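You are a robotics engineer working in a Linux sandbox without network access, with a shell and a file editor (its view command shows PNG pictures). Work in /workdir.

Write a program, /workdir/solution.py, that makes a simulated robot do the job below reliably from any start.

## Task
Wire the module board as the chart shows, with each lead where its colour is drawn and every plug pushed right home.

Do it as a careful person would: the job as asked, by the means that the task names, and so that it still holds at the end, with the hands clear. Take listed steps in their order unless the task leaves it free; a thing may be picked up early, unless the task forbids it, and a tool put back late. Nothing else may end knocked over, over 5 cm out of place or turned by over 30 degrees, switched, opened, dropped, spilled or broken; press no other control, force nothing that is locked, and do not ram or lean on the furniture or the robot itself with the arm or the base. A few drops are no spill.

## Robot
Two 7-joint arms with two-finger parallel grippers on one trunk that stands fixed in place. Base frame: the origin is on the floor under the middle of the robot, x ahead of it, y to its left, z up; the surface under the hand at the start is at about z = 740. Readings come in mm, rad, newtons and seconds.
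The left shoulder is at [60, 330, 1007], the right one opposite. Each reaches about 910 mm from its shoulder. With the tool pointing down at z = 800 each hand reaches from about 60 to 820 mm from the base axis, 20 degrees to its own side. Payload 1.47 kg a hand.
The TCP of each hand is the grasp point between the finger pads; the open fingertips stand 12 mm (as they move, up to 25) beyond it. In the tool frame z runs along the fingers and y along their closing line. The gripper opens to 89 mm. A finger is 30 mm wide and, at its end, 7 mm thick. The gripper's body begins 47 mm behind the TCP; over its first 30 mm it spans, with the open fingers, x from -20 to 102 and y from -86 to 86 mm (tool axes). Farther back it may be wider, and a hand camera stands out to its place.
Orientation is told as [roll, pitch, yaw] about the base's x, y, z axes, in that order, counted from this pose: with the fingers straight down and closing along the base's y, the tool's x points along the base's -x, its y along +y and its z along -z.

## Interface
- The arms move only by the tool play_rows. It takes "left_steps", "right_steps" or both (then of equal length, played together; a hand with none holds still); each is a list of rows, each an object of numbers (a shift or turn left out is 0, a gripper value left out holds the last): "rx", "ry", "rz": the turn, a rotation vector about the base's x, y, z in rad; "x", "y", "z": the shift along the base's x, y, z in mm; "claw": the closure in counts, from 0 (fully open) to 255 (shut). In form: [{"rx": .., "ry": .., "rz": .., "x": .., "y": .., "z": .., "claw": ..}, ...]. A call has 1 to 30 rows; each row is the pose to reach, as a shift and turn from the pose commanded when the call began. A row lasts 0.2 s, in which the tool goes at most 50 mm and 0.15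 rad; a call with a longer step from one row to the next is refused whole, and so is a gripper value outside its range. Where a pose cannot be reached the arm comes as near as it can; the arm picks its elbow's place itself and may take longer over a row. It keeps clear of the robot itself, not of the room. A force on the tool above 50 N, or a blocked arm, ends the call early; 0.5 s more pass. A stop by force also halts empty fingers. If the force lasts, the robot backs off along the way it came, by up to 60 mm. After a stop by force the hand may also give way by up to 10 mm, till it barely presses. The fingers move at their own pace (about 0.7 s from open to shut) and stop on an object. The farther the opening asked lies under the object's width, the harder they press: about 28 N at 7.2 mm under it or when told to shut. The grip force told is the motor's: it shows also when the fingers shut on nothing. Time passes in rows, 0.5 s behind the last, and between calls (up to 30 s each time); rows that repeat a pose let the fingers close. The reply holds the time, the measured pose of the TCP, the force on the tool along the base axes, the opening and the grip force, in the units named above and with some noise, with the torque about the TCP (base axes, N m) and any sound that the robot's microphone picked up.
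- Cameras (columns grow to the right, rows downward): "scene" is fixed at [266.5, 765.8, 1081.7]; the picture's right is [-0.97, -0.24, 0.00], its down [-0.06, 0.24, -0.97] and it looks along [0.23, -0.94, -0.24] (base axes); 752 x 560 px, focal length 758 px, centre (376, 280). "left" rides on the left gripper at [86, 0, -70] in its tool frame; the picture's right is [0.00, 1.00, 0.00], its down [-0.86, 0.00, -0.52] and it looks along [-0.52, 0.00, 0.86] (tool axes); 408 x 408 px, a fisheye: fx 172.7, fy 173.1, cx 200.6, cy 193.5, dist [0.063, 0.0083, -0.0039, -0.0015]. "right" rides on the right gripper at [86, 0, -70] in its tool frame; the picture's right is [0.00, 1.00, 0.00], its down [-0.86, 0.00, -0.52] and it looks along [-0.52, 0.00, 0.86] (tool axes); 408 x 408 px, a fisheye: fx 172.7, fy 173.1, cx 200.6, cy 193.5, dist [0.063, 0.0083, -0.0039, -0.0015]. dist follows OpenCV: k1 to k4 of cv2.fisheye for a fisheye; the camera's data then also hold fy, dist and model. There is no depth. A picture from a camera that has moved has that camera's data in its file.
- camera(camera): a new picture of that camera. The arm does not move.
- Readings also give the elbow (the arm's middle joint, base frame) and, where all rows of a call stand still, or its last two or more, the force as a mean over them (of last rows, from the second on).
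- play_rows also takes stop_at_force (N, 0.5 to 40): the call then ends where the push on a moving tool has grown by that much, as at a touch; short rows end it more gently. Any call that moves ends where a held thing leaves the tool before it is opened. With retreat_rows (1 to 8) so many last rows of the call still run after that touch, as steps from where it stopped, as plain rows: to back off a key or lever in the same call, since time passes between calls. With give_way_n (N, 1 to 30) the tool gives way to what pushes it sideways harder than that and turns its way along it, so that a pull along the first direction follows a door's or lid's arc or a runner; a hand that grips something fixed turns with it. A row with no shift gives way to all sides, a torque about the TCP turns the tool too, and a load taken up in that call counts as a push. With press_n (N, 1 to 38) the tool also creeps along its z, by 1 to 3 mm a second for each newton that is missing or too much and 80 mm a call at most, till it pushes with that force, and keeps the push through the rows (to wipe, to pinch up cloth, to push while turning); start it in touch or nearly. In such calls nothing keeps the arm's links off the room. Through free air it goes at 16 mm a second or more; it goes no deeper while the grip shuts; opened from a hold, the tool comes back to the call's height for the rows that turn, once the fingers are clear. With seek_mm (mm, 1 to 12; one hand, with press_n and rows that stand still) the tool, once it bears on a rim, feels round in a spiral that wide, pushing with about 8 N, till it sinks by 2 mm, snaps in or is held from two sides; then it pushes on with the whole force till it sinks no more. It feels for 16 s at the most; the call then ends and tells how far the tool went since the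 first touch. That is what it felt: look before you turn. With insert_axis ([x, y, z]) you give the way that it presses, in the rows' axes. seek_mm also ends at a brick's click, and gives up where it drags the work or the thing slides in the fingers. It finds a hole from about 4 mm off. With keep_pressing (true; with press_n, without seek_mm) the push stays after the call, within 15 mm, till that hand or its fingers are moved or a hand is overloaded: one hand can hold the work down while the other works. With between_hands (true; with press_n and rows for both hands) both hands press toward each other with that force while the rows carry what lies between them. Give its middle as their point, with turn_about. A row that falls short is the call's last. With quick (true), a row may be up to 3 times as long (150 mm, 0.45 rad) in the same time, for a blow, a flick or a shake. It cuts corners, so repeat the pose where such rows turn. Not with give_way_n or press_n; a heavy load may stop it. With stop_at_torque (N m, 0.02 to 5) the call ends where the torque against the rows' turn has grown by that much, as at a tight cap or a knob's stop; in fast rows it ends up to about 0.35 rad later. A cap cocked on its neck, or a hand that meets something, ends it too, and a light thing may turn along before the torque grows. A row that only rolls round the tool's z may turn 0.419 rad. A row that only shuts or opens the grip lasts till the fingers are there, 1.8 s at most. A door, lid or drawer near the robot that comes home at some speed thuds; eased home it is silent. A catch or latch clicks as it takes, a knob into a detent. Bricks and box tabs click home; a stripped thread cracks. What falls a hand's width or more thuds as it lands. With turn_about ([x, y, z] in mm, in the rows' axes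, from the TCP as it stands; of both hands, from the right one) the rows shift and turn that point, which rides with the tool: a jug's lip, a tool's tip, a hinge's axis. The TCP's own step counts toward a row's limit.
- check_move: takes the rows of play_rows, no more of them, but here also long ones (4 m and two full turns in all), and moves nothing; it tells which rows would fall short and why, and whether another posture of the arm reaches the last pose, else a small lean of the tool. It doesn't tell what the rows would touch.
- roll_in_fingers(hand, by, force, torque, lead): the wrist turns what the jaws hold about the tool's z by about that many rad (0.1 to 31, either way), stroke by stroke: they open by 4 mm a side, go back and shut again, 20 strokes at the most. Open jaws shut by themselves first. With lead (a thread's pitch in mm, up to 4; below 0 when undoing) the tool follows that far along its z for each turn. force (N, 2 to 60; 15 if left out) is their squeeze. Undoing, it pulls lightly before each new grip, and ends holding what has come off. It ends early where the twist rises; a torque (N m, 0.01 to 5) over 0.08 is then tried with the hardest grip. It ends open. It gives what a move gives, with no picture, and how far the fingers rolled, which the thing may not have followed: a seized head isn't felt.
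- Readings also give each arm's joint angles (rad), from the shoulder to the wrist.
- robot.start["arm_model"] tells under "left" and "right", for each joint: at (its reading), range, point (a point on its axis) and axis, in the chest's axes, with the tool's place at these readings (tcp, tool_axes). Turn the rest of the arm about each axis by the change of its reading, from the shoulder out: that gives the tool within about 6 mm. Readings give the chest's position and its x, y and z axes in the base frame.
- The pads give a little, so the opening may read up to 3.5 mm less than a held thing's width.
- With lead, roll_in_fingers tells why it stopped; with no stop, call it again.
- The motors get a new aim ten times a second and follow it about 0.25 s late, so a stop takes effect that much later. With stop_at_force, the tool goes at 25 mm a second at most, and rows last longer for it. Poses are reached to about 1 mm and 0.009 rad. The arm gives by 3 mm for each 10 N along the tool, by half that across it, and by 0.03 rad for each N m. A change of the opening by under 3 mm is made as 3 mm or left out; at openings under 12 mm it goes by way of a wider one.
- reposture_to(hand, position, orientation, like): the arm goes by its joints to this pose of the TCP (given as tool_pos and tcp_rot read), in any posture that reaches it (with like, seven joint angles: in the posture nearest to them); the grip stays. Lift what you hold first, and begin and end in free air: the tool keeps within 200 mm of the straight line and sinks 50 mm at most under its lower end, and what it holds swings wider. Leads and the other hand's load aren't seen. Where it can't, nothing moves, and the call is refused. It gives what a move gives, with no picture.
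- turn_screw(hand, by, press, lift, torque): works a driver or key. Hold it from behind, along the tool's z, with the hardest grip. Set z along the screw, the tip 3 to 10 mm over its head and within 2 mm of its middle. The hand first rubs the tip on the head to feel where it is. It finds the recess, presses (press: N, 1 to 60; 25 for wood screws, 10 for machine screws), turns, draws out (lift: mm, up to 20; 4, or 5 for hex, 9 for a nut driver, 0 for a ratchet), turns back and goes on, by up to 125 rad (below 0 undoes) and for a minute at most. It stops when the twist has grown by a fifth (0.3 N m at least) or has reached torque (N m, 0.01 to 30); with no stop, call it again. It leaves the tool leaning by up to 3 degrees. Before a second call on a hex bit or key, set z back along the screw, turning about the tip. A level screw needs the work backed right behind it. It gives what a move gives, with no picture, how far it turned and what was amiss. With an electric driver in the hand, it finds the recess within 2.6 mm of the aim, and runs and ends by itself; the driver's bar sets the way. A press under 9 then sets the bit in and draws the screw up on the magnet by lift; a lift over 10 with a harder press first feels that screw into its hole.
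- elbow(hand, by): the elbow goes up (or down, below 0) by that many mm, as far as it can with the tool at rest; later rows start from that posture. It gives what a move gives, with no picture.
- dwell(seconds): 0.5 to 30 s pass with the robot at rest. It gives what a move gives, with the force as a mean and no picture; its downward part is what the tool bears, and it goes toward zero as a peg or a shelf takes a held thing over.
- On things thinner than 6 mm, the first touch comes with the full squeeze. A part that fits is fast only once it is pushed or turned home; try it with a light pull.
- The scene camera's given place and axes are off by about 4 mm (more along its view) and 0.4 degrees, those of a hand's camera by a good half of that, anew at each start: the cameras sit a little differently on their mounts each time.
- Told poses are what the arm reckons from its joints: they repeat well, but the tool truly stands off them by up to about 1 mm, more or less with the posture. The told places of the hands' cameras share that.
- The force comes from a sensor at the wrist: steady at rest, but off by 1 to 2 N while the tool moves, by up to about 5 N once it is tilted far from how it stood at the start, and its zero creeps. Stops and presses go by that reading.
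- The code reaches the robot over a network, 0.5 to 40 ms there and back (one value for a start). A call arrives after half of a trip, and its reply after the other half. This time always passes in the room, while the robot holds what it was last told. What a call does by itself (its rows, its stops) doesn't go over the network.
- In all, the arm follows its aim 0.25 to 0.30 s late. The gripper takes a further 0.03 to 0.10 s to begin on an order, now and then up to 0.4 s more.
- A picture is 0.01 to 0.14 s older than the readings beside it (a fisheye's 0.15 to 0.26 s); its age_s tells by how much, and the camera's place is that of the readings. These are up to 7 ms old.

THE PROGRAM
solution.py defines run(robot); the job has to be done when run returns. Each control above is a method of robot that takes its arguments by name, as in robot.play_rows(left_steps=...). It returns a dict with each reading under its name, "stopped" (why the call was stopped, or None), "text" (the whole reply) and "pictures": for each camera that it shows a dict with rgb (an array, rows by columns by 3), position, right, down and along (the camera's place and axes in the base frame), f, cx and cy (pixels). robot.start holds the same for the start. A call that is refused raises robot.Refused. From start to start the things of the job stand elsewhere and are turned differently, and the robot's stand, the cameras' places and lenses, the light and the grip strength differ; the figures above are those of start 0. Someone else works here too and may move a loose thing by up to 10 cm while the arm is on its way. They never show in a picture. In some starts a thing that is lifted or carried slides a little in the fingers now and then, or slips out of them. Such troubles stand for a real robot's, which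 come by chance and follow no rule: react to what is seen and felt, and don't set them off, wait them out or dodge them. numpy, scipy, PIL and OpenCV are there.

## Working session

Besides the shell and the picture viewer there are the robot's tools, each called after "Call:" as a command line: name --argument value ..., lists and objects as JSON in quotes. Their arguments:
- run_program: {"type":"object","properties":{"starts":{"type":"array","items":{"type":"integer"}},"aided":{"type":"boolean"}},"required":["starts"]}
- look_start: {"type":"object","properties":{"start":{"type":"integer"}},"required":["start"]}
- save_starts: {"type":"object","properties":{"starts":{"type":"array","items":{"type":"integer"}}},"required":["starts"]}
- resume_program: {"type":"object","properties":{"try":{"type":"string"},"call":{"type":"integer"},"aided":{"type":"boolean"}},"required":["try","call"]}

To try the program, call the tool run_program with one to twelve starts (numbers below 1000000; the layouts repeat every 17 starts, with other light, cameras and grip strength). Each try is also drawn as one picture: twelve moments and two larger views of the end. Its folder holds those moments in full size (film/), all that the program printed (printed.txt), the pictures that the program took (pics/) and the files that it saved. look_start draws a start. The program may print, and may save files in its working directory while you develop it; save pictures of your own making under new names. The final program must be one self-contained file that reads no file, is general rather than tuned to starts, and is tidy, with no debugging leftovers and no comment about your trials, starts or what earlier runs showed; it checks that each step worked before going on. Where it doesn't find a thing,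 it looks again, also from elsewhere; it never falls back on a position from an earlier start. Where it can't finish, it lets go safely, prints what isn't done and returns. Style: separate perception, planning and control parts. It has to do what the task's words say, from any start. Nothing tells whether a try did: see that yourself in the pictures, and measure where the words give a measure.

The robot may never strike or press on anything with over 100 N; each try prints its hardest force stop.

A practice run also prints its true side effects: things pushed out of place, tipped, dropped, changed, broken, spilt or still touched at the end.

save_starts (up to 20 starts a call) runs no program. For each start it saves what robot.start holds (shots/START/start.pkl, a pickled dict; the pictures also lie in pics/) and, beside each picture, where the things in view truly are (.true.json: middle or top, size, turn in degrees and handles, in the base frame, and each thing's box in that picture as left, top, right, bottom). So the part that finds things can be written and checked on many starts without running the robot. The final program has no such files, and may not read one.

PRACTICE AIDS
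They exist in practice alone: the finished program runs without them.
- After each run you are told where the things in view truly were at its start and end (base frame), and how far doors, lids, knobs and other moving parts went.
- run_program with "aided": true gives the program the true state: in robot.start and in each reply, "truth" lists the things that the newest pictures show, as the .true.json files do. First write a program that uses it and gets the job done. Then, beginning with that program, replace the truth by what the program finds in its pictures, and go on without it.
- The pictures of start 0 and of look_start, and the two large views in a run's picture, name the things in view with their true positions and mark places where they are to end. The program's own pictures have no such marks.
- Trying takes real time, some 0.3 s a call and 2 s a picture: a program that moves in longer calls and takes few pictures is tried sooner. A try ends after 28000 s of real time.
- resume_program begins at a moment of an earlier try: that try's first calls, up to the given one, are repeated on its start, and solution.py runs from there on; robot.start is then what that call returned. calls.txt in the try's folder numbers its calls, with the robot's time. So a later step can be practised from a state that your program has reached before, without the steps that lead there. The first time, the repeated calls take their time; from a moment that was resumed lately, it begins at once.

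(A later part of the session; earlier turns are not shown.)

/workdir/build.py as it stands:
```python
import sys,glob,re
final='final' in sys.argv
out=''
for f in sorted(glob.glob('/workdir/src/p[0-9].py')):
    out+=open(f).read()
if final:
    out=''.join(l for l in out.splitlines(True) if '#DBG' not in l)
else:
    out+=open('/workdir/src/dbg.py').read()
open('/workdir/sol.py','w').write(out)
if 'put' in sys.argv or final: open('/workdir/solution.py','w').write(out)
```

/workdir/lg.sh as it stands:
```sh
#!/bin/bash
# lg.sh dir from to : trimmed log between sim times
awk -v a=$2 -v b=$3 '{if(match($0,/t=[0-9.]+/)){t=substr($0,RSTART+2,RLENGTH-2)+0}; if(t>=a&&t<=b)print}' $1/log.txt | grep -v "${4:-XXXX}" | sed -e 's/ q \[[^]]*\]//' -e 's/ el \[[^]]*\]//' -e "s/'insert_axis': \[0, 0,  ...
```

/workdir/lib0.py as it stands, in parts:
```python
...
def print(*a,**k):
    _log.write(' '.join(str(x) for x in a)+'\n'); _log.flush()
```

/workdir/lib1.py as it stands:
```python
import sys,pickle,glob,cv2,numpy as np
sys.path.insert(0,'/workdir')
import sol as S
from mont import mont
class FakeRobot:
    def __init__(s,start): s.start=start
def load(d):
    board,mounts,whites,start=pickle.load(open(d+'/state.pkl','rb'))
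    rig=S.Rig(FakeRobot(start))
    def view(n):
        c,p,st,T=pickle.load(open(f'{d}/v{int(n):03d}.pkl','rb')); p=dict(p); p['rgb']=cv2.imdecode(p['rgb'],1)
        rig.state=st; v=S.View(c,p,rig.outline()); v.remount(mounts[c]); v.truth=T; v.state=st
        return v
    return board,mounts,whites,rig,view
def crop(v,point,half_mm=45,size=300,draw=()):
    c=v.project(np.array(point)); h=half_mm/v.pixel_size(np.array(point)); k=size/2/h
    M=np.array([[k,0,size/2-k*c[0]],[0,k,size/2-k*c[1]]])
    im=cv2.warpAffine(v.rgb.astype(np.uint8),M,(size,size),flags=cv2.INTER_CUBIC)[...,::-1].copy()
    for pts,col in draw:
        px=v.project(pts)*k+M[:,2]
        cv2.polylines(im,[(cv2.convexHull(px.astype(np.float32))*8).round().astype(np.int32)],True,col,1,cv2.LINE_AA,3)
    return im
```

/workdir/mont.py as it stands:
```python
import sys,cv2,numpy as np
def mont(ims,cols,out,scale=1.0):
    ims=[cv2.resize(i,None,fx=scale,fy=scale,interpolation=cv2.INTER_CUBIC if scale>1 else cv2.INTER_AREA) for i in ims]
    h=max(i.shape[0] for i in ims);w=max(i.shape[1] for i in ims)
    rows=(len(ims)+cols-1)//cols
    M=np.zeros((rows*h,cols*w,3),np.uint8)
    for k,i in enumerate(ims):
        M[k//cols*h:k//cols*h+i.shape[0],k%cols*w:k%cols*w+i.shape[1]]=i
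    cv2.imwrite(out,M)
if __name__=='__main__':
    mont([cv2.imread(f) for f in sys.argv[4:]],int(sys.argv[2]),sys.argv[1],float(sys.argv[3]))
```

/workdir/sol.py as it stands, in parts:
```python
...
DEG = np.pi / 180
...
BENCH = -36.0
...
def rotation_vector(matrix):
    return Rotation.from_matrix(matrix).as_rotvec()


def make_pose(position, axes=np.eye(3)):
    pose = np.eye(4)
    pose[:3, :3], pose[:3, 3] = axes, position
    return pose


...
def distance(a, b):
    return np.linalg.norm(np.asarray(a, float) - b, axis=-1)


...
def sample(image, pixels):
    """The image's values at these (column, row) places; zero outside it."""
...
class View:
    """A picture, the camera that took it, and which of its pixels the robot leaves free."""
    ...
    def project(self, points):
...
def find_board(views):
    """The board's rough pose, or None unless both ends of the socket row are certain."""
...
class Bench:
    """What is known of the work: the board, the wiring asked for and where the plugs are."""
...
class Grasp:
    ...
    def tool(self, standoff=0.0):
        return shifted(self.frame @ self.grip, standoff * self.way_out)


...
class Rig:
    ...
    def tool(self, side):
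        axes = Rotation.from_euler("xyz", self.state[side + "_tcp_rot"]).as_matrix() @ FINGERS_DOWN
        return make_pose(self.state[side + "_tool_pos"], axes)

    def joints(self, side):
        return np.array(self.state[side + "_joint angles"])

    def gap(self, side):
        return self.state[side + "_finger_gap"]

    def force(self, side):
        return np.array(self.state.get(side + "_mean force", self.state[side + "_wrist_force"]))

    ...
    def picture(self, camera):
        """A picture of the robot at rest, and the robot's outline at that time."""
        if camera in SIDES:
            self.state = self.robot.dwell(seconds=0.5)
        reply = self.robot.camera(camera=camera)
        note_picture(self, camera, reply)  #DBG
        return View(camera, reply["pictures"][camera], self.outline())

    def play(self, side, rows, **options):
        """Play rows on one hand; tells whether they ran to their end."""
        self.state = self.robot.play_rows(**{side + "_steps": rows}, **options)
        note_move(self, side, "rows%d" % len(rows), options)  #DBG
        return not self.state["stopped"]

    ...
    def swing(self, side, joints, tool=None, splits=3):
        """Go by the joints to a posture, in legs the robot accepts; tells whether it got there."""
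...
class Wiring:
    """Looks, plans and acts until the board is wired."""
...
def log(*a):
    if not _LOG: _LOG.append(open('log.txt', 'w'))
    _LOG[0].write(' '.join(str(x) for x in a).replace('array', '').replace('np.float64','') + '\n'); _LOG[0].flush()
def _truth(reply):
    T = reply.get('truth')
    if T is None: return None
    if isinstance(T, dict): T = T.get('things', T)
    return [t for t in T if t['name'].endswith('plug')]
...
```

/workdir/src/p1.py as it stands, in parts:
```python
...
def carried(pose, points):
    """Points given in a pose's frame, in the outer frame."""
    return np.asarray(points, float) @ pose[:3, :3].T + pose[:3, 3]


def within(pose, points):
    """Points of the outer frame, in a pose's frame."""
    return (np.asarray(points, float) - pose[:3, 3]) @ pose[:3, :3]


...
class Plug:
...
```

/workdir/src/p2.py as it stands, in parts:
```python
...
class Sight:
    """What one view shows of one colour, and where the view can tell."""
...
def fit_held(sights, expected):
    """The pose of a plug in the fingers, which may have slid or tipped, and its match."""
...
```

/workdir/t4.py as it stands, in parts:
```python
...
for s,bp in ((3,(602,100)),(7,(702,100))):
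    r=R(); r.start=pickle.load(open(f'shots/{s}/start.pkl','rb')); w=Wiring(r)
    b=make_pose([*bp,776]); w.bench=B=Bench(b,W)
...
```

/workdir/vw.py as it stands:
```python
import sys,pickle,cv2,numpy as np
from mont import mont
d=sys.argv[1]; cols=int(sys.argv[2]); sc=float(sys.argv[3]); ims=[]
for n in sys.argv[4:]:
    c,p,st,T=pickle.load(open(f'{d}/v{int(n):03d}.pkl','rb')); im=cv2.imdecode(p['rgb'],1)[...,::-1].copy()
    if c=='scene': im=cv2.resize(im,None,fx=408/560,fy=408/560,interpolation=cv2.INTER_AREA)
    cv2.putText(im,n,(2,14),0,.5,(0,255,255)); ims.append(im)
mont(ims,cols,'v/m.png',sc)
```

```bash
cd /workdir && cat > mkexp.py <<'EOF'
import sys,subprocess,pickle
# mkexp.py rundir body.py : solution.py = library + embedded state + experiment body
subprocess.run(['python3','build.py'])
st=open(sys.argv[1]+'/state.pkl','rb').read()
src=open('sol.py').read()+'\nSTATE=pickle.loads(%r)\n'%st+'''
def resumed(robot):
    board,mounts,whites,start=STATE
    now=robot.start
    class P:
        Refused=robot.Refused
        def __getattr__(s,k): return getattr(robot,k)
    p=P(); p.start=start
    w=Wiring(p); w.rig.state=now if 'time' in now and 'left_tool_pos' in now else robot.dwell(seconds=0.5)
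    w.bench=Bench(board,('red','yellow','red','blue','yellow','green','blue','black','green','black')); w.mounts=mounts; w.whites=whites
    return w
'''+open(sys.argv[2]).read()+'''
_exp=run
def run(robot):
    try: _exp(robot)
    except Exception: log(traceback.format_exc()); print('CRASH',traceback.format_exc()[-400:])
'''
open('solution.py','w').write(src)
EOF
cat > x1.py <<'EOF'
def run(robot):
    w=resumed(robot); rig=w.rig; side='left'; top=rig.tool(side); j0=rig.joints(side)
    def tr(tag,pic=True):
        z=''
        if pic:
            T=_truth(robot.camera(camera='scene')); q=min((t for t in T if t['name']=='red plug'),key=lambda t:distance(t['centre'],[652,170,795])); z=(q['centre'],q.get('tilt'))
        t=rig.tool(side); s=rig.state
        txt='|'.join(l for l in s['text'].split('\n') if 'heard' in l or 'stopped' in l or 'went' in l)[:110]
        log('X',tag,(t[:3,3]-top[:3,3]).round(1),(rotation_vector(t[:3,:3]@top[:3,:3].T)/DEG).round(1),'F',rig.force(side).round(1),'T',s[side+'_wrist_torque'],z,txt)
    def out():
        rig.play(side,[{'z':3.0*k} for k in range(1,8)]); tr('out')
        rig.swing(side,j0,top); rig.play(side,[{'z':-5.0*k} for k in range(1,4)]+[{'z':-15.0}]*2); tr('ready',False)
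    rig.play(side,[{'z':-5.0*k} for k in range(1,4)]+[{'z':-15.0}]*2); tr('ready')
    for k in range(16):
        rig.play(side,[{'z':-1.5}]*3); tr('A',k%2==1)
        if rig.force(side)[2]>28 : break
    for k in range(10):
        rig.play(side,[{'z':1.5}]*3); tr('pull',False)
    out()
    for k in range(16):
        f=rig.force(side)
        rig.play(side,[{'z':-1.5,'x':float(0.15*f[0]),'y':float(0.15*f[1])}]*3); tr('B',k%2==1)
        if rig.force(side)[2]>28 : break
    out()
    try:
        rig.play(side,[{'z':-1.5*k} for k in range(1,16)]+[{'z':-22.5}]*2,give_way_n=3); tr('E')
    except robot.Refused as e: log('X refused',e)
    out()
    try:
        rig.play(side,[{}]*12,press_n=24,insert_axis=[0,0,-1],give_way_n=3); tr('D')
    except robot.Refused as e: log('X refused',e)
    out()
    rig.play(side,[{}]*12,press_n=24,insert_axis=[-0.15,0,-1]); tr('C'); rig.state=robot.dwell(seconds=1); tr('after')
EOF
python3 mkexp.py runs/014_start0 x1.py
```

```text
(no output)
```

Call:
resume_program --try "014_start0" --call 157 --aided true

```text
start 0: the program ran to its end; ended at 295 s after 84 calls; force stops 0; side effects: wt red lead b is still touched; picture: runs/015_start0/film.png
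truly, at the start (base frame, mm): red lead middle [431.0, 213.0, 743.0]; red plug middle [535.0, 213.0, 747.0], turned -103.0 degrees; red plug middle [524.0, 168.0, 747.0], turned -103.0 degrees; yellow lead middle [456.0, -147.0, 743.0]; yellow plug middle [559.0, -138.0, 747.0], turned -98.0 degrees; yellow plug middle [553.0, -184.0, 747.0], turned -98.0 degrees; green lead middle [430.0, -316.0, 743.0]; green plug middle [500.0, -241.0, 747.0], turned -56.0 degrees; green plug middle [526.0, -279.0, 747.0], turned -56.0 degrees; black lead middle [425.0, 76.0, 743.0]; black plug middle [521.0, 112.0, 747.0], turned -83.0 degrees; black plug middle [527.0, 66.0, 747.0], turned -83.0 degrees; blue lead middle [463.0, -2.0, 743.0]; blue plug middle [565.0, 8.0, 747.0], turned -97.0 degrees; blue plug middle [559.0, -37.0, 747.0], turned -97.0 degrees
truly, at the end (base frame, mm): red lead middle [692.0, 207.0, 819.0]; red plug middle [605.0, 195.0, 753.0], turned 108.0 degrees; red plug middle [652.0, 170.0, 804.0], turned 90.0 degrees; yellow lead middle [456.0, -147.0, 743.0]; yellow plug middle [559.0, -138.0, 747.0], turned -98.0 degrees; yellow plug middle [553.0, -184.0, 747.0], turned -98.0 degrees; green lead middle [430.0, -316.0, 743.0]; green plug middle [500.0, -241.0, 747.0], turned -56.0 degrees; green plug middle [526.0, -279.0, 747.0], turned -56.0 degrees; black lead middle [425.0, 76.0, 743.0]; black plug middle [521.0, 112.0, 747.0], turned -83.0 degrees; black plug middle [527.0, 66.0, 747.0], turned -83.0 degrees; blue lead middle [686.0, -48.0, 872.0]; blue plug middle [652.0, -124.0, 788.0], turned 89.0 degrees; blue plug middle [652.0, 24.0, 791.0], turned 82.0 degrees; output drum middle [637.0, 465.0, 748.0], turned -90.0 degrees
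```

```bash
cd /workdir && grep "^X" runs/015_start0/log.txt | sed -e 's/  */ /g' -e 's/\[ /[/g' -e 's/stopped in row/S/' | cut -c1-200
```

```text
X ready [-0.3 0. -14.3] [0. 0. 0.] F [1.1 0.7 -0.7] T [-0.05, 0.04, -0.08] ([651.0, 170.0, 804.0], 1) 
X A [0. 0. -16.3] [0. -0.1 0. ] F [1.2 0.6 -0.3] T [-0.04, -0.05, -0.09] 
X A [0.3 -0.1 -16.6] [0. -0.2 0. ] F [1.6 0.6 1.3] T [-0.05, -0.11, -0.09] ([651.0, 170.0, 802.0], 1) 
X A [0.3 -0.1 -18.7] [0. -0.1 0. ] F [2. 0.7 1.5] T [-0.04, -0.03, -0.08] 
X A [0.4 -0.3 -19.4] [0. -0.2 0. ] F [0.9 0.9 2.8] T [-0.04, -0.04, -0.07] ([652.0, 170.0, 799.0], 1) 
X A [0.5 0. -20.1] [0. -0.3 0.1] F [0.3 1. 4.2] T [-0.02, -0.06, -0.07] 
X A [0.3 -0.2 -23.2] [0. -0.2 0. ] F [1.2 0.5 3.2] T [-0.05, -0.03, -0.09] ([652.0, 170.0, 795.0], 1) 
X A [0.3 0. -24.2] [-0.1 -0.3 -0.1] F [1.8 -0. 2.7] T [-0.08, -0.05, -0.11] 
X A [0.3 -0.1 -24.3] [-0. -0.3 -0. ] F [0.8 0.8 4.1] T [-0.04, -0.08, -0.09] ([652.0, 170.0, 795.0], 1) 
X A [0.1 -0.1 -24.8] [-0.1 -0.5 -0.1] F [0.3 0.3 6. ] T [-0.07, -0.16, -0.11] 
X A [-0.1 -0.2 -25.6] [0. -0.6 0.1] F [-0.9 1.1 8.1] T [-0.02, -0.1, -0.08] ([651.0, 170.0, 794.0], 1) 
X A [-0.2 -0.1 -26. ] [-0.1 -0.8 0. ] F [-1. 0.7 9.6] T [-0.04, -0.12, -0.09] 
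X A [-0.2 -0.4 -26.3] [-0. -0.8 0.1] F [-2.3 1.4 11.4] T [-0.01, -0.14, -0.06] ([651.0, 170.0, 793.0], 2) 
X A [-0.2 -0.4 -26.7] [-0. -0.9 0.1] F [-3.1 1.7 13. ] T [-0.01, -0.13, -0.07] 
X A [-0.2 -0.1 -26.8] [-0.1 -1. 0. ] F [-3.2 1.2 14.5] T [-0.03, -0.14, -0.09] ([651.0, 170.0, 792.0], 2) 
X A [-0.2 -0.2 -27.2] [-0.1 -1.1 0.1] F [-4.4 2.1 16.1] T [-0.01, -0.18, -0.09] 
X A [0. -0.3 -30.9] [0. -0.8 0.1] F [-2.5 1. 13.1] T [0.05, -0.08, -0.05] ([652.0, 170.0, 788.0], 1) heard: snap
X pull [0.1 -0.3 -30.9] [0. -0.7 0. ] F [-1.1 0.5 10.4] T [0.02, -0.1, -0.06] 
X pull [0.2 -0.3 -30.8] [-0. -0.6 -0.1] F [-0.3 0.3 8.5] T [0.01, -0.09, -0.08] 
X pull [0.2 -0.3 -30.8] [-0. -0.5 -0.1] F [0.4 0.2 6.9] T [-0.01, -0.05, -0.08] 
X pull [0.3 -0.2 -30.7] [0. -0.4 -0. ] F [1.8 -0.2 3.7] T [-0.04, -0.04, -0.09] 
X pull [0.3 -0.2 -30.7] [0. -0.3 -0. ] F [4.4 -0.4 1.4] T [-0.05, -0.13, -0.08] 
X pull [0.4 -0.2 -30.6] [0. -0.2 -0.1] F [5.9 -0.7 -1.6] T [-0.07, -0.1, -0.07] 
X pull [0.5 -0.2 -30.6] [0. -0.1 -0.1] F [6.5 -0.9 -3.1] T [-0.08, -0.08, -0.1] 
X pull [0.8 -0.4 -30.5] [-0. 0.1 -0.2] F [7.9 -1.2 -5.8] T [-0.1, -0.08, -0.11] 
X pull [0.8 -0.4 -30.4] [-0. 0.2 -0.2] F [8.6 -1.4 -7.3] T [-0.11, -0.09, -0.11] 
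X pull [0.7 -0.2 -29.3] [-0. 0.3 -0.2] F [9.1 -1.5 -8.8] T [-0.15, -0.08, -0.16] 
X out [-0.6 0.4 -3.2] [0. 0. 0.] F [1.3 0.8 -0.8] T [-0.05, 0.04, -0.1] ([651.0, 171.0, 816.0], 1) heard: pop
X ready [0.3 0.4 -15.1] [0. 0. 0.] F [1.1 0.6 -0.8] T [-0.05, 0.01, -0.09] 
X B [0.1 0.2 -16. ] [0. 0. 0.] F [1.1 0.6 -0.4] T [-0.06, 0.01, -0.1] 
X B [0.3 -0.2 -18. ] [-0.1 -0. -0.1] F [1.7 -0.3 0.2] T [-0.11, -0.01, -0.13] ([652.0, 170.0, 801.0], 1) 
X B [0.2 0. -18.1] [-0.1 -0.2 -0.1] F [1.6 -1.2 1.4] T [-0.14, -0.06, -0.14] 
X B [0.2 -0.2 -19.7] [-0.1 -0.1 -0.1] F [-0.8 -0.8 3.9] T [-0.12, 0.01, -0.14] ([652.0, 170.0, 799.0], 1) 
X B [0.3 -0.1 -20.4] [-0.1 -0.2 -0.1] F [-0.6 -0.6 4.8] T [-0.11, 0.02, -0.12] 
X B [0.1 -0.1 -20.6] [-0.1 -0.3 -0. ] F [-0.4 -0.5 5.5] T [-0.1, -0.04, -0.11] ([651.0, 170.0, 798.0], 1) 
X B [0.2 -0.1 -24.2] [-0.1 -0.3 -0.1] F [1.1 -0.7 3.4] T [-0.12, -0.06, -0.15] 
X B [0.3 -0.1 -24.6] [-0.1 -0.2 -0.1] F [-1.6 -0.4 5.9] T [-0.1, 0.01, -0.12] ([652.0, 170.0, 794.0], 1) 
X B [0. -0.2 -25. ] [-0.1 -0.5 0. ] F [-0.6 -0.3 6.8] T [-0.09, -0.06, -0.11] 
X B [-0.1 -0.2 -25.4] [-0.1 -0.6 -0. ] F [-1.1 -0.2 8.2] T [-0.08, -0.06, -0.11] ([651.0, 170.0, 794.0], 2) 
X B [-0.2 -0.3 -25.7] [-0.1 -0.7 -0. ] F [-1.8 0. 9.8] T [-0.07, -0.09, -0.11] 
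X B [-0.2 -0.3 -26.1] [-0.1 -0.8 0. ] F [-2.5 0.3 11.5] T [-0.08, -0.1, -0.12] ([651.0, 170.0, 793.0], 2) 
X B [-0.3 -0.3 -26.7] [-0.1 -0.9 0. ] F [-3.2 0.4 13.1] T [-0.06, -0.13, -0.11] 
X B [-0.4 -0.3 -26.8] [-0.1 -1.1 0.2] F [-2. 0.6 14.2] T [-0.05, -0.16, -0.12] ([651.0, 170.0, 793.0], 2) 
X B [-0.5 -0.3 -27.1] [-0.2 -1.3 0.2] F [-3.2 1. 16.9] T [-0.06, -0.18, -0.14] 
X B [-0.6 -0.3 -27.2] [-0.2 -1.5 0.1] F [-3.2 0.3 18.1] T [-0.03, -0.22, -0.1] ([651.0, 170.0, 792.0], 2) 
X out [-0.9 0.2 -21.3] [-0. 0.2 0. ] F [5.9 -1.5 -5. ] T [-0.13, 0.0, -0.15] ([651.0, 170.0, 797.0], 3) 
X ready [-0.1 0.6 -14.6] [0. 0. 0.] F [1.3 0.6 -0.7] T [-0.04, 0.07, -0.07] 
X E [-3. 0.4 -22.9] [-0.4 -2.4 -0.3] F [6.2 -0.4 7.9] T [-0.1, -0.23, -0.17] ([649.0, 170.0, 797.0], 6) 
X out [-4.6 0.5 -21.3] [0.1 0.4 -0.6] F [18.2 -3.5 -24.2] T [-0.12, 0.41, -0.21] ([649.0, 170.0, 797.0], 8) 
X ready [0. 0.1 -14.8] [-0.1 -0. -0.2] F [1.2 0.7 -0.8] T [-0.05, 0.06, -0.09] 
X D [-3.1 -0.1 -18. ] [-0.3 -5.6 -0.1] F [-3.7 1.6 19.6] T [-0.05, -0.6, -0.1] ([651.0, 170.0, 804.0], 12) 
X out [-6.1 1.5 -13.4] [0.1 -2.9 -0.1] F [1.5 0.9 -0.7] T [-0.05, 0.05, -0.11] ([648.0, 172.0, 807.0], 10) 
X ready [-0.1 0.3 -15. ] [-0.1 -0.1 -0.1] F [1.2 0.7 -0.2] T [-0.05, 0.06, -0.07] 
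X C [-1.2 -0.5 -16.4] [-0.3 -2.6 0.2] F [-5.1 2.1 20.9] T [0.04, -0.45, -0.07] ([652.0, 170.0, 804.0], 9) 
X after [-1.1 -0.6 -16.4] [-0.3 -2.6 0.2] F [-5.6 2.3 24.8] T [0.04, -0.43, -0.04] ([652.0, 170.0, 804.0], 9) 
```

```bash
cd /workdir && cat > t7.py <<'EOF'
from lib1 import *
import os
def holds(runs):
    for d in runs:
        board,mounts,whites,rig,view=load(d)
        for f in sorted(glob.glob(d+'/h*.pkl')):
            n=int(f[-7:-4]); colour,side,grip,socket,goal,seated=pickle.load(open(f,'rb'))
            V=[view(n-1),view(n)]; tool=rig.tool(side); want=tool@np.linalg.inv(grip)
            T=[t for t in V[1].truth if t['name']==colour+' plug'] or [t for t in V[0].truth if t['name']==colour+' plug']
            q=min(T,key=lambda t:S.distance(t['centre'],want[:3,3]))
            x=S.within(board,want[:3,3])[0]; stage=0 if x<-80 else 1 if x<-20 else 2
            yield dict(d=d,n=n,colour=colour,side=side,V=V,want=want,true=S.within(want,q['centre']),tilt=q.get('tilt'),stage=stage,board=board,whites=whites,gap=rig.gap(side),seated=[S.Plug(c,p) for c,p in seated if c==colour],tool=tool,grip=grip)
def sights(h): return [S.Sight(v,h['colour'],h['whites'][v.camera],h['board'],h['seated']) for v in h['V']]
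def ev(s,point,half=40,size=300):
    v=s.view; keep=v.rgb; v.rgb=np.dstack([s.value*s.known*255,s.value*s.known*255,np.maximum(s.value*s.known,0.4*(1-s.known))*255]); im=crop(v,point,half,size); v.rgb=keep; return im
if __name__=='__main__':
    want={tuple(a.split(':')) for a in sys.argv[1:]}; ims=[]
    for h in holds(sorted({'runs/014_start'+a for a,b in want})):
        if (h['d'].split('start')[1],str(h['n'])) in want:
            sg=sights(h); pose,m=S.fit_held(sg,h['want'])
            for s in sg:
                ims+=[crop(s.view,h['want'][:3,3],36,280,[(S.carried(pose,p),(255,0,255)) for p in S.PLUG_PARTS]),ev(s,h['want'][:3,3],36,280)]
    mont(ims,4,'v/m.png',1)
EOF
python3 t7.py 9:18 12:18 12:83 0:18
```

```text
(no output)
```

View /workdir/v/m.png

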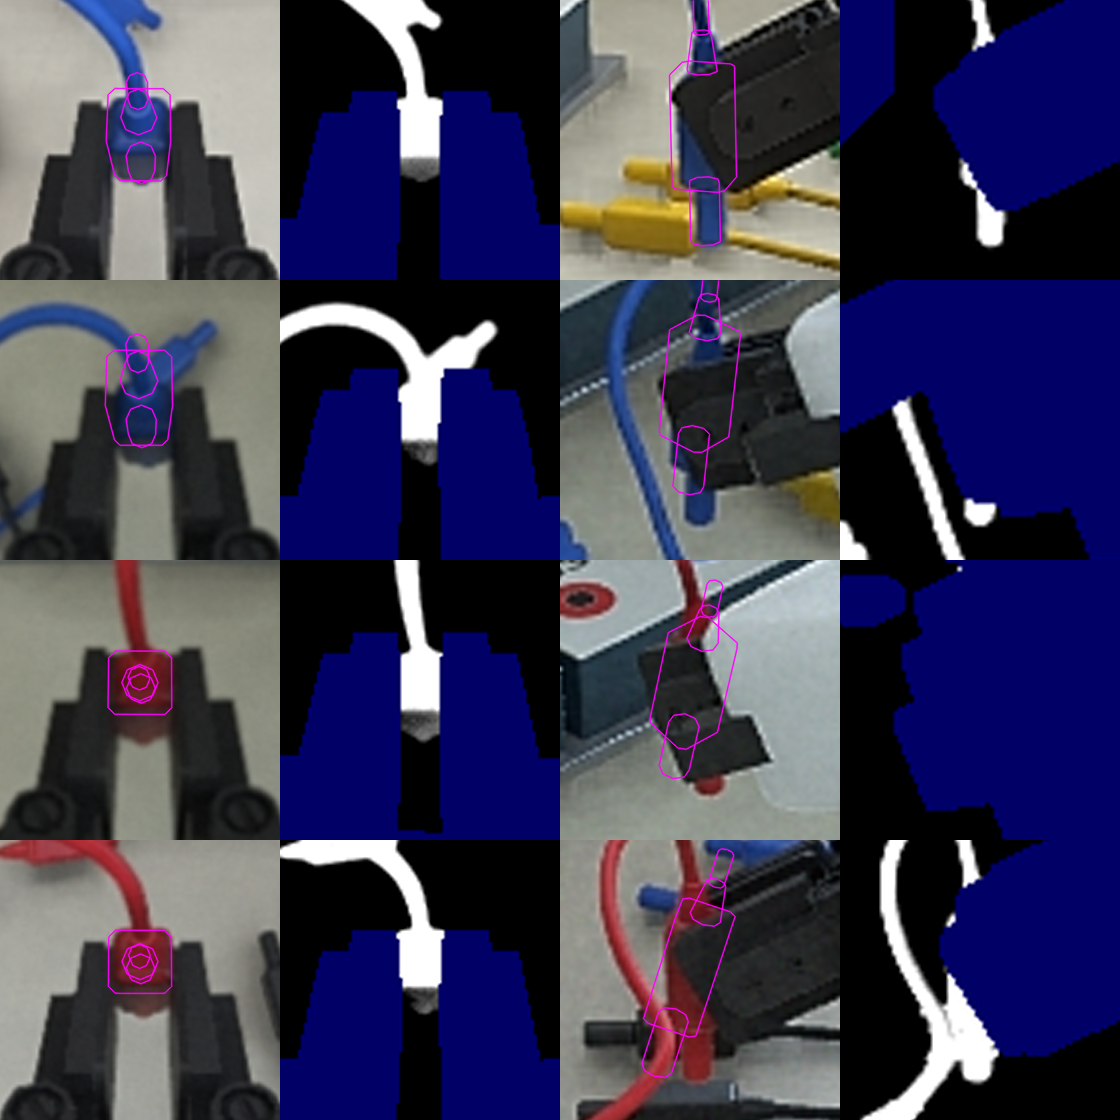

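```bash
cd /workdir && cat > tl.py <<'EOF'
import sys,pickle,glob,numpy as np
# timeline of plugs standing in sockets
for d in sys.argv[1:]:
    board=pickle.load(open(d+'/state.pkl','rb'))[0]; bx=board[0,3]; by=board[1,3]
    ys=np.array([(2-i//2)*98+(-24 if i%2 else 24) for i in range(10)])+by
    H={}
    for f in sorted(glob.glob(d+'/v*.pkl')):
        c,p,st,T=pickle.load(open(f,'rb'))
        for t in T or []:
            x,y,z=t['centre']; k=int(np.abs(ys-y).argmin())
            if abs(x-bx)<4 and abs(ys[k]-y)<4 and 786<z<803:
                h=H.setdefault(k,[])
                if not h or h[-1][1]!=z: h.append((int(f[-7:-4]),z))
    print(d,' '.join(f"{k}:"+','.join(f'{z-788:.0f}@{n}' for n,z in h) for k,h in sorted(H.items(),key=lambda a:a[1][0])))
EOF
python3 tl.py runs/014_start{0,3,9} runs/013_start{0,3,7}; grep -c "pop" runs/014_start*/log.txt; grep -h "^SEAT" runs/014_start9/log.txt | tr '\n' ' '; grep "PIC" runs/014_start9/log.txt | tail -8 | tr '\n' ' '; python3 vw.py runs/014_start9 3 1.0 119 121 123
```

```text
runs/014_start0 3:2@23,3@27 6:0@33 0:5@43,6@73 2:1@53 4:0@63 1:5@79 8:5@89,6@95 5:0@99 7:5@109 9:0@119
runs/014_start3 8:0@23 5:0@33 3:1@43 0:0@69 2:0@79 4:2@89,0@157 1:0@99 7:0@109 9:0@149 6:0@167
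runs/014_start9 0:0@29 2:0@39 4:2@49,3@53 1:0@59 8:5@69 5:0@79 3:0@89 6:0@99 7:4@109,5@115 9:0@119
runs/013_start0 3:0@18 0:0@34 2:5@43 4:0@49 1:0@55 8:0@61 5:0@67 7:0@73 9:0@79
runs/013_start3 8:0@18 3:3@24 0:0@59 2:0@65 4:0@71 1:4@77,3@90 7:0@83 9:0@96
runs/013_start7 0:0@18 3:0@24 6:0@30 8:0@36 5:0@42 4:0@48 1:6@54 7:0@60 9:0@66
runs/014_start0/log.txt:0
runs/014_start12/log.txt:8
runs/014_start3/log.txt:1
runs/014_start9/log.txt:0
SEAT 0 red 0.0 0.74 SEAT 1 yellow 1.0 0.69 SEAT 2 red 4.6 0.76 SEAT 3 blue 6.5 0.77 SEAT 4 yellow 2.0 0.74 SEAT 5 green 1.2 0.73 SEAT 6 blue 5.6 0.84 SEAT 7 black 7.3 0.73 SEAT 8 green 6.5 0.81 SEAT 9 black 0.3 0.74   PIC 119 left   PIC 120 scene   PIC 121 right   PIC 122 scene   PIC 123 right   PIC 124 scene   PIC 125 right   PIC 126 scene 
```

View /workdir/v/m.png

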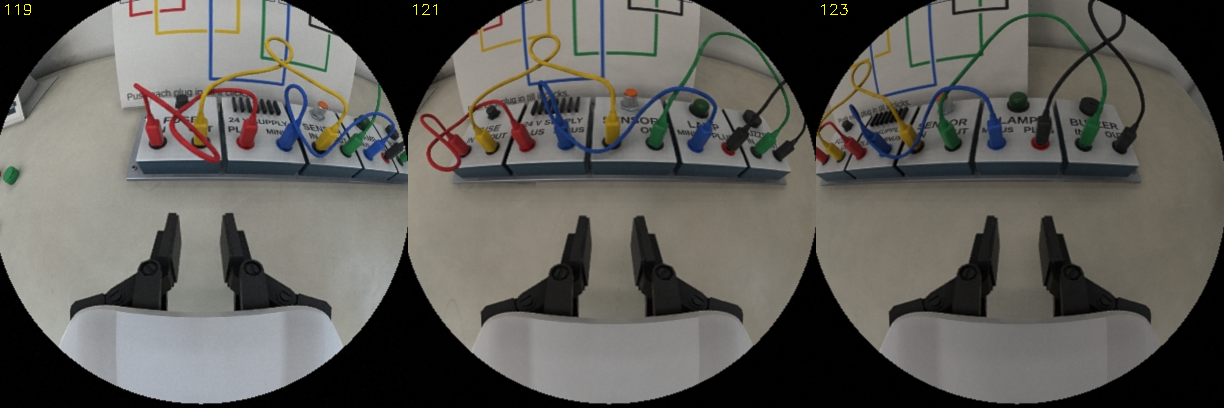

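```bash
cd /workdir && ./lg.sh runs/014_start12 108 196 "SURVEY [ryg]" | cut -c1-150 | head -64; python3 vw.py runs/014_start12 3 1.0 23 25 26 27 29 33
```

```text
 t=108.4 l rows7 [578.5 73. 803.8] F [-1.36 -1.6 7.22] gap 14.1 {'press_n': 23, 'seek_mm': 6} went [2.2, -0.9, -18.1]|heard: snap|STOP it sank and bea
PRESSED True [2.1 -1. 6.2]
 t=109.6 l rows2 [578.5 73. 803.8] F [0.4 -2.1 -1.23] gap 30.0 
 t=110.8 l rows3 [523. 70.5 845.6] F [0.7 -2.4 -1.8] gap 30.0 
 t=113.0 l swing [355.7 43.7 875. ] F [-0.3 -1.2 -0.9] gap 30.0 dq0.05 
 PIC 23 left
 PIC 24 scene
SURVEY blue [-91. -3. -29.] h-109 p-0 m0.83 err [-0.2 1.9 -0.1] tilt 90
SURVEY black [-49. 108. -23.] h65 p-3 m0.81 err [-3.6 2.4 5.1] tilt 83
SURVEY black [-168. 126. -29.] h91 p-0 m0.80 err [-1.8 -0.8 -0.1] tilt 90
JOB t=114 blue [-91. -3. -29.] h-109 p-0 l lean30 d0 a0 r0 o30 -> 6 f0 turn-71 c2.0
 t=118.4 l swing [518.8 -91.6 959.9] F [-0.4 -2. -0.7] gap 30.0 dq0.01 
 t=120.8 l swing [497.5 12.4 940.7] F [-0.7 -0.7 0.2] gap 30.0 dq0.06 
 t=121.6 l swing [515.9 11.5 881.1] F [-0.8 -0.6 -0.2] gap 30.0 dq0.01 
 PIC 25 left
CLOSE blue [-91. -3. -29.] h-109 p-0 m0.86 err [-0.6 2. -0.1] tilt 90
 REJOB t=123 blue [-91. -3. -29.] h-109 p-0 l lean30 d0 a0 r0 o30 -> 6 f0 turn-70 c2.0
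 t=123.8 l swing [515.5 11.6 816.3] F [-1. -0.3 0.6] gap 30.0 dq0.01 
 PIC 26 left
CLOSE blue [-91. -3. -29.] h-109 p-0 m0.86 err [-0.6 1.9 -0.1] tilt 90
 REJOB t=125 blue [-91. -3. -29.] h-109 p-0 l lean30 d0 a0 r0 o30 -> 6 f0 turn-70 c2.0
 t=125.9 l swing [515.4 11.8 815.5] F [-0.5 -0.5 0.4] gap 30.0 dq0.01 
 t=126.6 l rows1 [515.4 10.8 796. ] F [-0.5 -0.4 0.5] gap 30.0 
 t=128.2 l rows5 [515.6 12. 770.9] F [-1. -0.4 0.4] gap 30.0 {'stop_at_force': 6} 
 t=129.5 l rows2 [516. 12.2 772.9] F [-1.18 -0.06 2.67] gap 15.5 
 t=131.7 l rows6 [514.5 11.2 813.9] F [-0.6 -0.4 -0.1] gap 15.5 {'stop_at_force': 12} 
 t=133.3 l swing [492.4 -14.8 834.4] F [-0.2 -0.8 -0.7] gap 15.5 dq0.01 
 t=135.1 l swing [466.9 -38.9 845.1] F [0.1 -1.2 -1.4] gap 15.1 dq0.01 
 t=136.7 l swing [457.2 -38.6 836.6] F [0. -1.7 -1.5] gap 2.7 dq0.02 
 t=137.8 l rows2 [457.2 -38.5 836.7] F [0.12 -1.74 -1.38] gap 29.6 
 t=138.9 l rows3 [403.3 -38.2 880.2] F [0.6 -2.2 -1.9] gap 30.0 
SETBACK the plug slipped out of the fingers
 t=140.6 l swing [356.5 -45.5 875.3] F [0. -1. -0.9] gap 30.0 dq0.06 
 PIC 27 left
 PIC 28 scene
SURVEY blue [-40. -35. -29.] h-114 p-0 m0.83 err [2.2 1. -2.1] tilt 81
SURVEY black [-173. 131. -29.] h95 p-0 m0.79 err [-2. -1.2 -0.1] tilt 90
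SURVEY black [-60. 13. -29.] h142 p-0 m0.74 err [-2.8 -0.3 -3.1] tilt 90
 t=145.1 l swing [472. -44.7 909.4] F [0. -1.5 -1.2] gap 29.6 dq0.02 
 PIC 29 left
 PIC 30 scene
SURVEY blue [-42. -35. -27.] h-108 p7 m0.86 err [0.5 0.9 -0.1] tilt 81
SURVEY black [-172. 130. -29.] h95 p-0 m0.78 err [-1.6 -1.6 -0.1] tilt 90
SURVEY black [-58. 12. -29.] h-34 p-0 m0.77 err [-0.2 -1.1 -3.1] tilt 90
 t=150.5 l swing [430.9 85.1 890.4] F [-0.4 -1.4 -0.5] gap 30.0 dq0.02 
 PIC 31 left
NO WAY left [433. -175. 890.] 0
 t=153.6 l swing [399.4 339.8 1100.1] F [0.1 -0.6 -0.5] gap 30.0 dq0.01 
 t=155.6 r swing [432.1 -175.2 890.1] F [-0.2 -0.5 0.4] gap 29.6 dq0.06 
 PIC 32 right
 t=158.2 r swing [489.5 -68.4 923.4] F [-0.4 -0.5 0.6] gap 29.6 dq0.05 
 t=159.7 r swing [552. -44.5 939.8] F [-0.1 -0.3 0.4] gap 29.6 dq0.01 
 PIC 33 right
 t=162.6 r swing [341.9 -45.7 940. ] F [-0.1 -0.4 0.4] gap 29.6 dq0.10 
 PIC 34 right
 PIC 35 scene
SURVEY blue [-42. -35. -27.] h-107 p10 m0.89 err [0.7 1.3 0.2] tilt 81
SURVEY black [-172. 130. -29.] h95 p-0 m0.78 err [-1.1 -1.5 -0.1] tilt 90
SURVEY black [-57. 12. -29.] h-35 p-0 m0.77 err [0.3 -1.1 -3.1] tilt 90
JOB t=164 blue [-0. 74. 12.] h-180 p90 l lean30 d4 a-8 r0 o26 -> None f0 [-200. 14. -24.] turn0 c1.3
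 t=171.2 r swing [400.7 -340.5 1099.5] F [-0.3 0. -0.2] gap 29.6 dq0.01 
 t=173.4 l swing [519.2 310.7 1032.9] F [0.6 -1.2 -1.2] gap 29.6 dq0.03 
 t=175.5 l swing [522.5 73.9 891.1] F [0.4 -2.1 -1.2] gap 30.0 dq0.11 
 t=176.5 l swing [540.2 74.1 831.7] F [0.4 -2.4 -1.7] gap 30.0 dq0.03 
```

View /workdir/v/m.png

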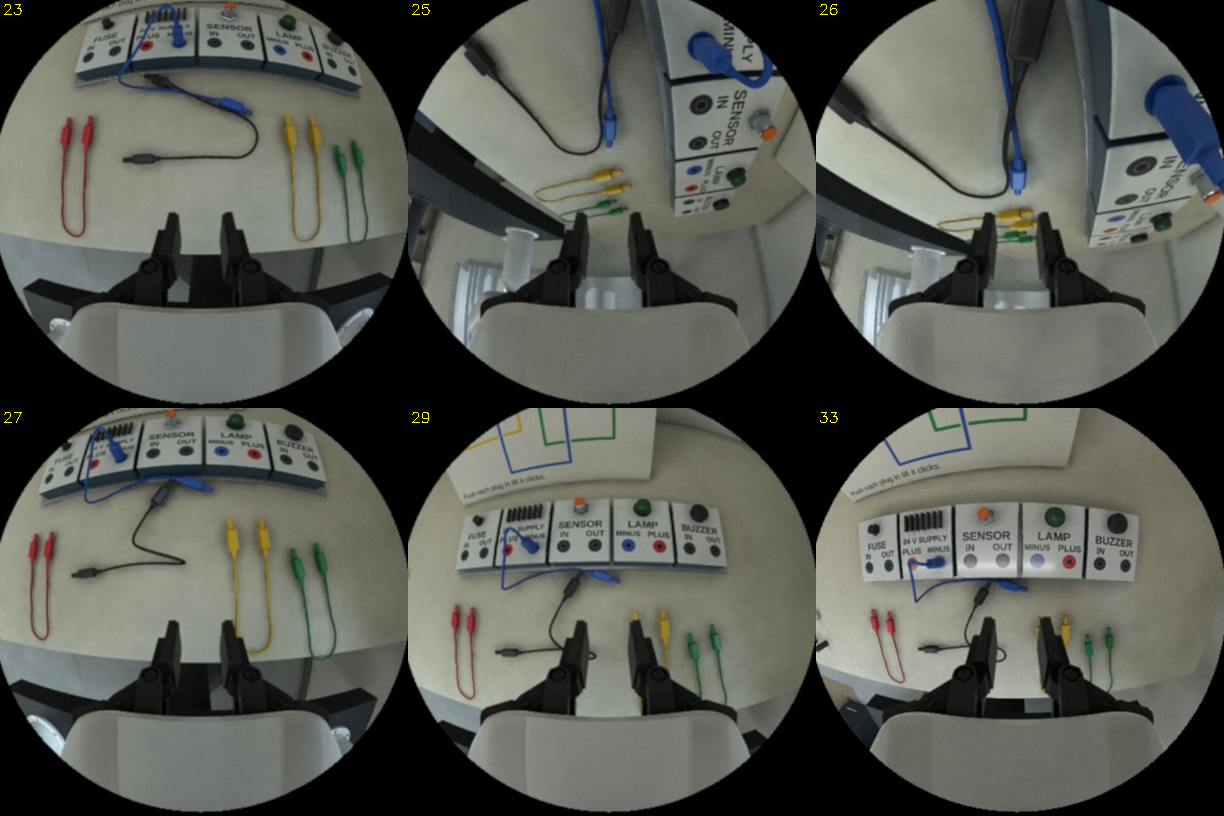

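```bash
cd /workdir && cat > t8.py <<'EOF'
from sol import *
from mont import mont
ims=[]
for s in range(17):
    st=pickle.load(open(f'shots/{s}/start.pkl','rb')); sv={c:View(c,p) for c,p in st['pictures'].items()}
    b=find_board(list(sv.values()))
    v=sv['scene']
    plane=b@make_pose([0,0,BENCH+2],np.array([[0,1,0],[-1,0,0],[0,0,1]]).T@np.eye(3))
    x,y=np.meshgrid(np.arange(380,-380,-1.9),np.arange(-20,-330,-1.9))
    im=sample(v.rgb,v.project(carried(b,np.dstack([y,x,np.full_like(x,BENCH+2)])))).astype(np.uint8)[...,::-1].copy()
    cv2.putText(im,str(s),(2,14),0,.5,(0,255,255)); ims.append(im)
mont(ims,3,'v/m.png',1)
EOF
python3 t8.py
```

```text
(no output)
```

View /workdir/v/m.png

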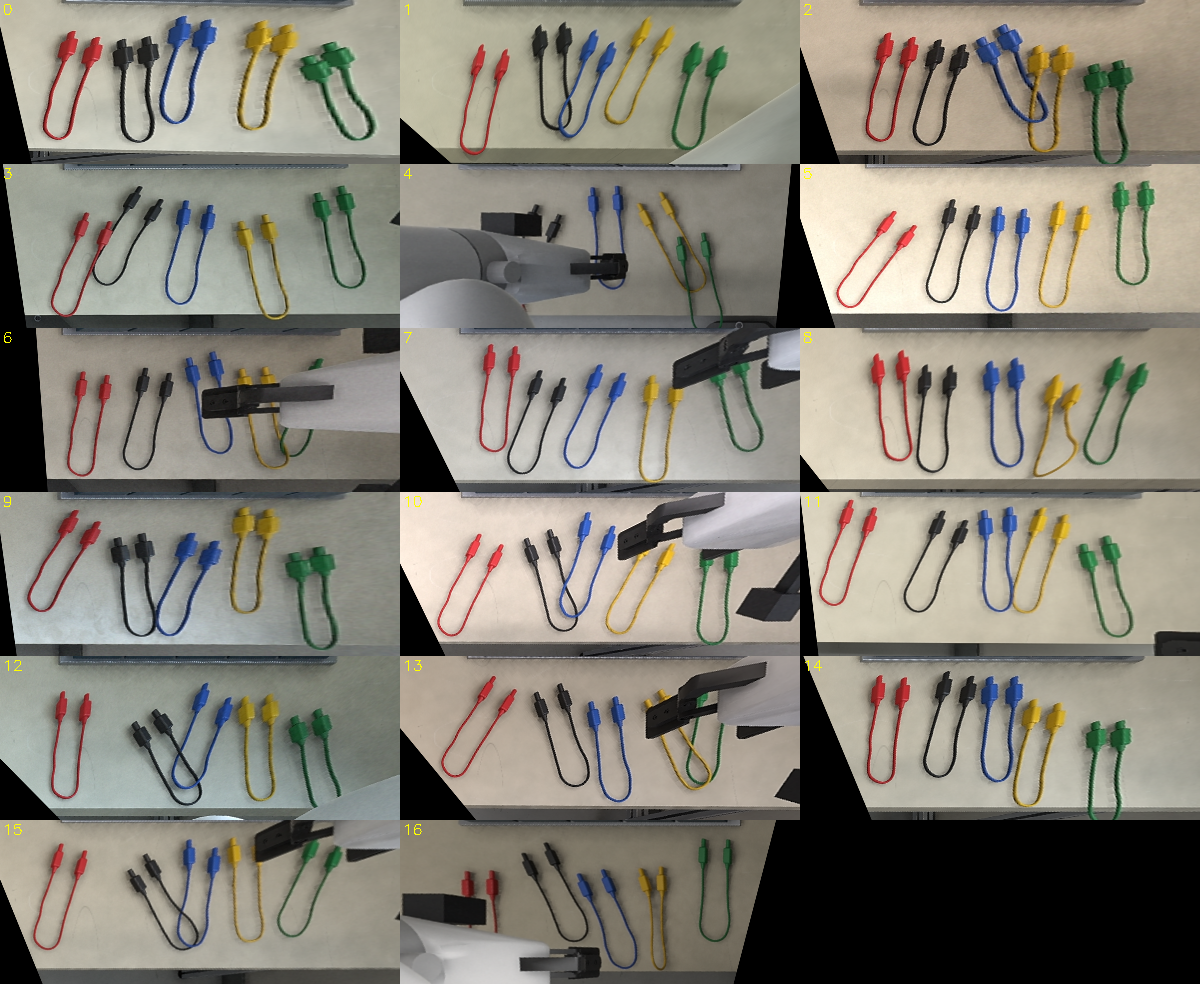

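```bash
cd /workdir && cat > t8.py <<'EOF'
from sol import *
from mont import mont
ims=[]
for s,(cx,cy) in {1:(-240,70),2:(-220,-90),4:(-220,-170),6:(-240,-150),10:(-230,50),12:(-240,30),13:(-230,-170),15:(-240,30)}.items():
    st=pickle.load(open(f'shots/{s}/start.pkl','rb')); sv={c:View(c,p) for c,p in st['pictures'].items()}
    b=find_board(list(sv.values()))
    v=sv['scene']
    x,y=np.meshgrid(cy+np.arange(70,-70,-.5),cx+np.arange(70,-70,-.5))
    px=v.project(carried(b,np.dstack([y,x,np.full_like(x,BENCH+2)]))).astype(np.float32)
    im=cv2.remap(v.rgb,px,None,cv2.INTER_CUBIC).clip(0,255).astype(np.uint8)[...,::-1].copy()
    cv2.putText(im,str(s),(2,14),0,.5,(0,255,255)); ims.append(im)
mont(ims,4,'v/m.png',1)
EOF
python3 t8.py
```

```text
(no output)
```

View /workdir/v/m.png

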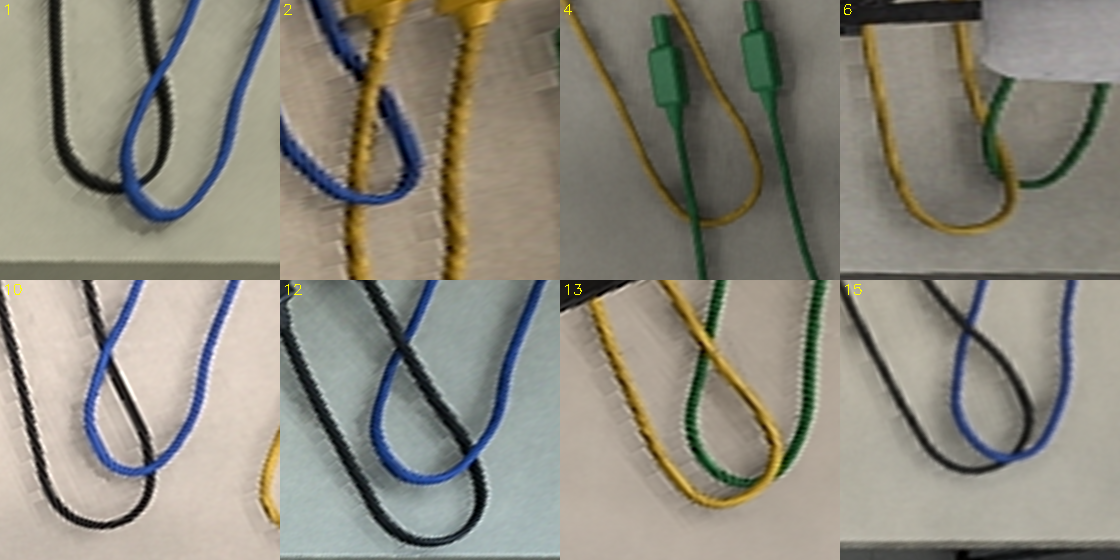

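```bash
cd /workdir && ./lg.sh runs/014_start3 578 600 "swing\|rows" | cut -c1-150 | head -24; ./lg.sh runs/014_start3 660 690 "swing\|rows" | cut -c1-150 | head -24; python3 vw.py runs/014_start3 3 1.0 109 111 113 128 130 132; grep -n "FORCE\|passed its" runs/014_start3/log.txt | cut -c1-120
```

```text
 PIC 109 left
 PIC 110 scene
SURVEY black [-47. 89. -29.] h89 p-0 m0.83 err [1.3 -0.6 -1.9] tilt 90
 PIC 111 left
 PIC 112 scene
SURVEY black [-47. 90. -29.] h90 p-0 m0.84 err [1.7 0.2 -1.9] tilt 90
 PIC 113 left
 PIC 114 left
 PIC 115 left
 PIC 116 left
 PIC 117 scene
SURVEY black [-47. 90. -29.] h90 p-0 m0.86 err [1.6 0.4 -1.9] tilt 90
JOB t=598 black [0. -122. 12.] h165 p90 r lean30 d4 a-8 r0 o26 -> None f0 [-200. -122. -24.] turn15 c0.4
PRESSED True [-0. -1.4 -1.3]
 PIC 128 left
 PIC 129 scene
SURVEY black [-69. 62. -29.] h101 p-0 m0.78 err [0.4 -0.9 0.1] tilt 90
 PIC 130 left
 PIC 131 scene
SURVEY black [-69. 62. -29.] h101 p-0 m0.79 err [0.7 -0.5 0.1] tilt 90
 PIC 132 left
 PIC 133 left
 PIC 134 left
 PIC 135 left
 PIC 136 scene
SURVEY black [-69. 62. -29.] h101 p-0 m0.81 err [0.8 -0.7 0.1] tilt 90
JOB t=687 black [-69. 62. -29.] h101 p-0 l lean-30 d0 a0 r0 o30 -> None f-45 [-125. 2. -24.] turn34 c2.4
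897:   t=1249.4 r rows7 [577.  -19.6 802.4] F [ 1.32 -1.28 10.2 ] gap 15.1 q [ 0.7   0.56  0.05  2.12 -2.15  0.9   2.71]
```

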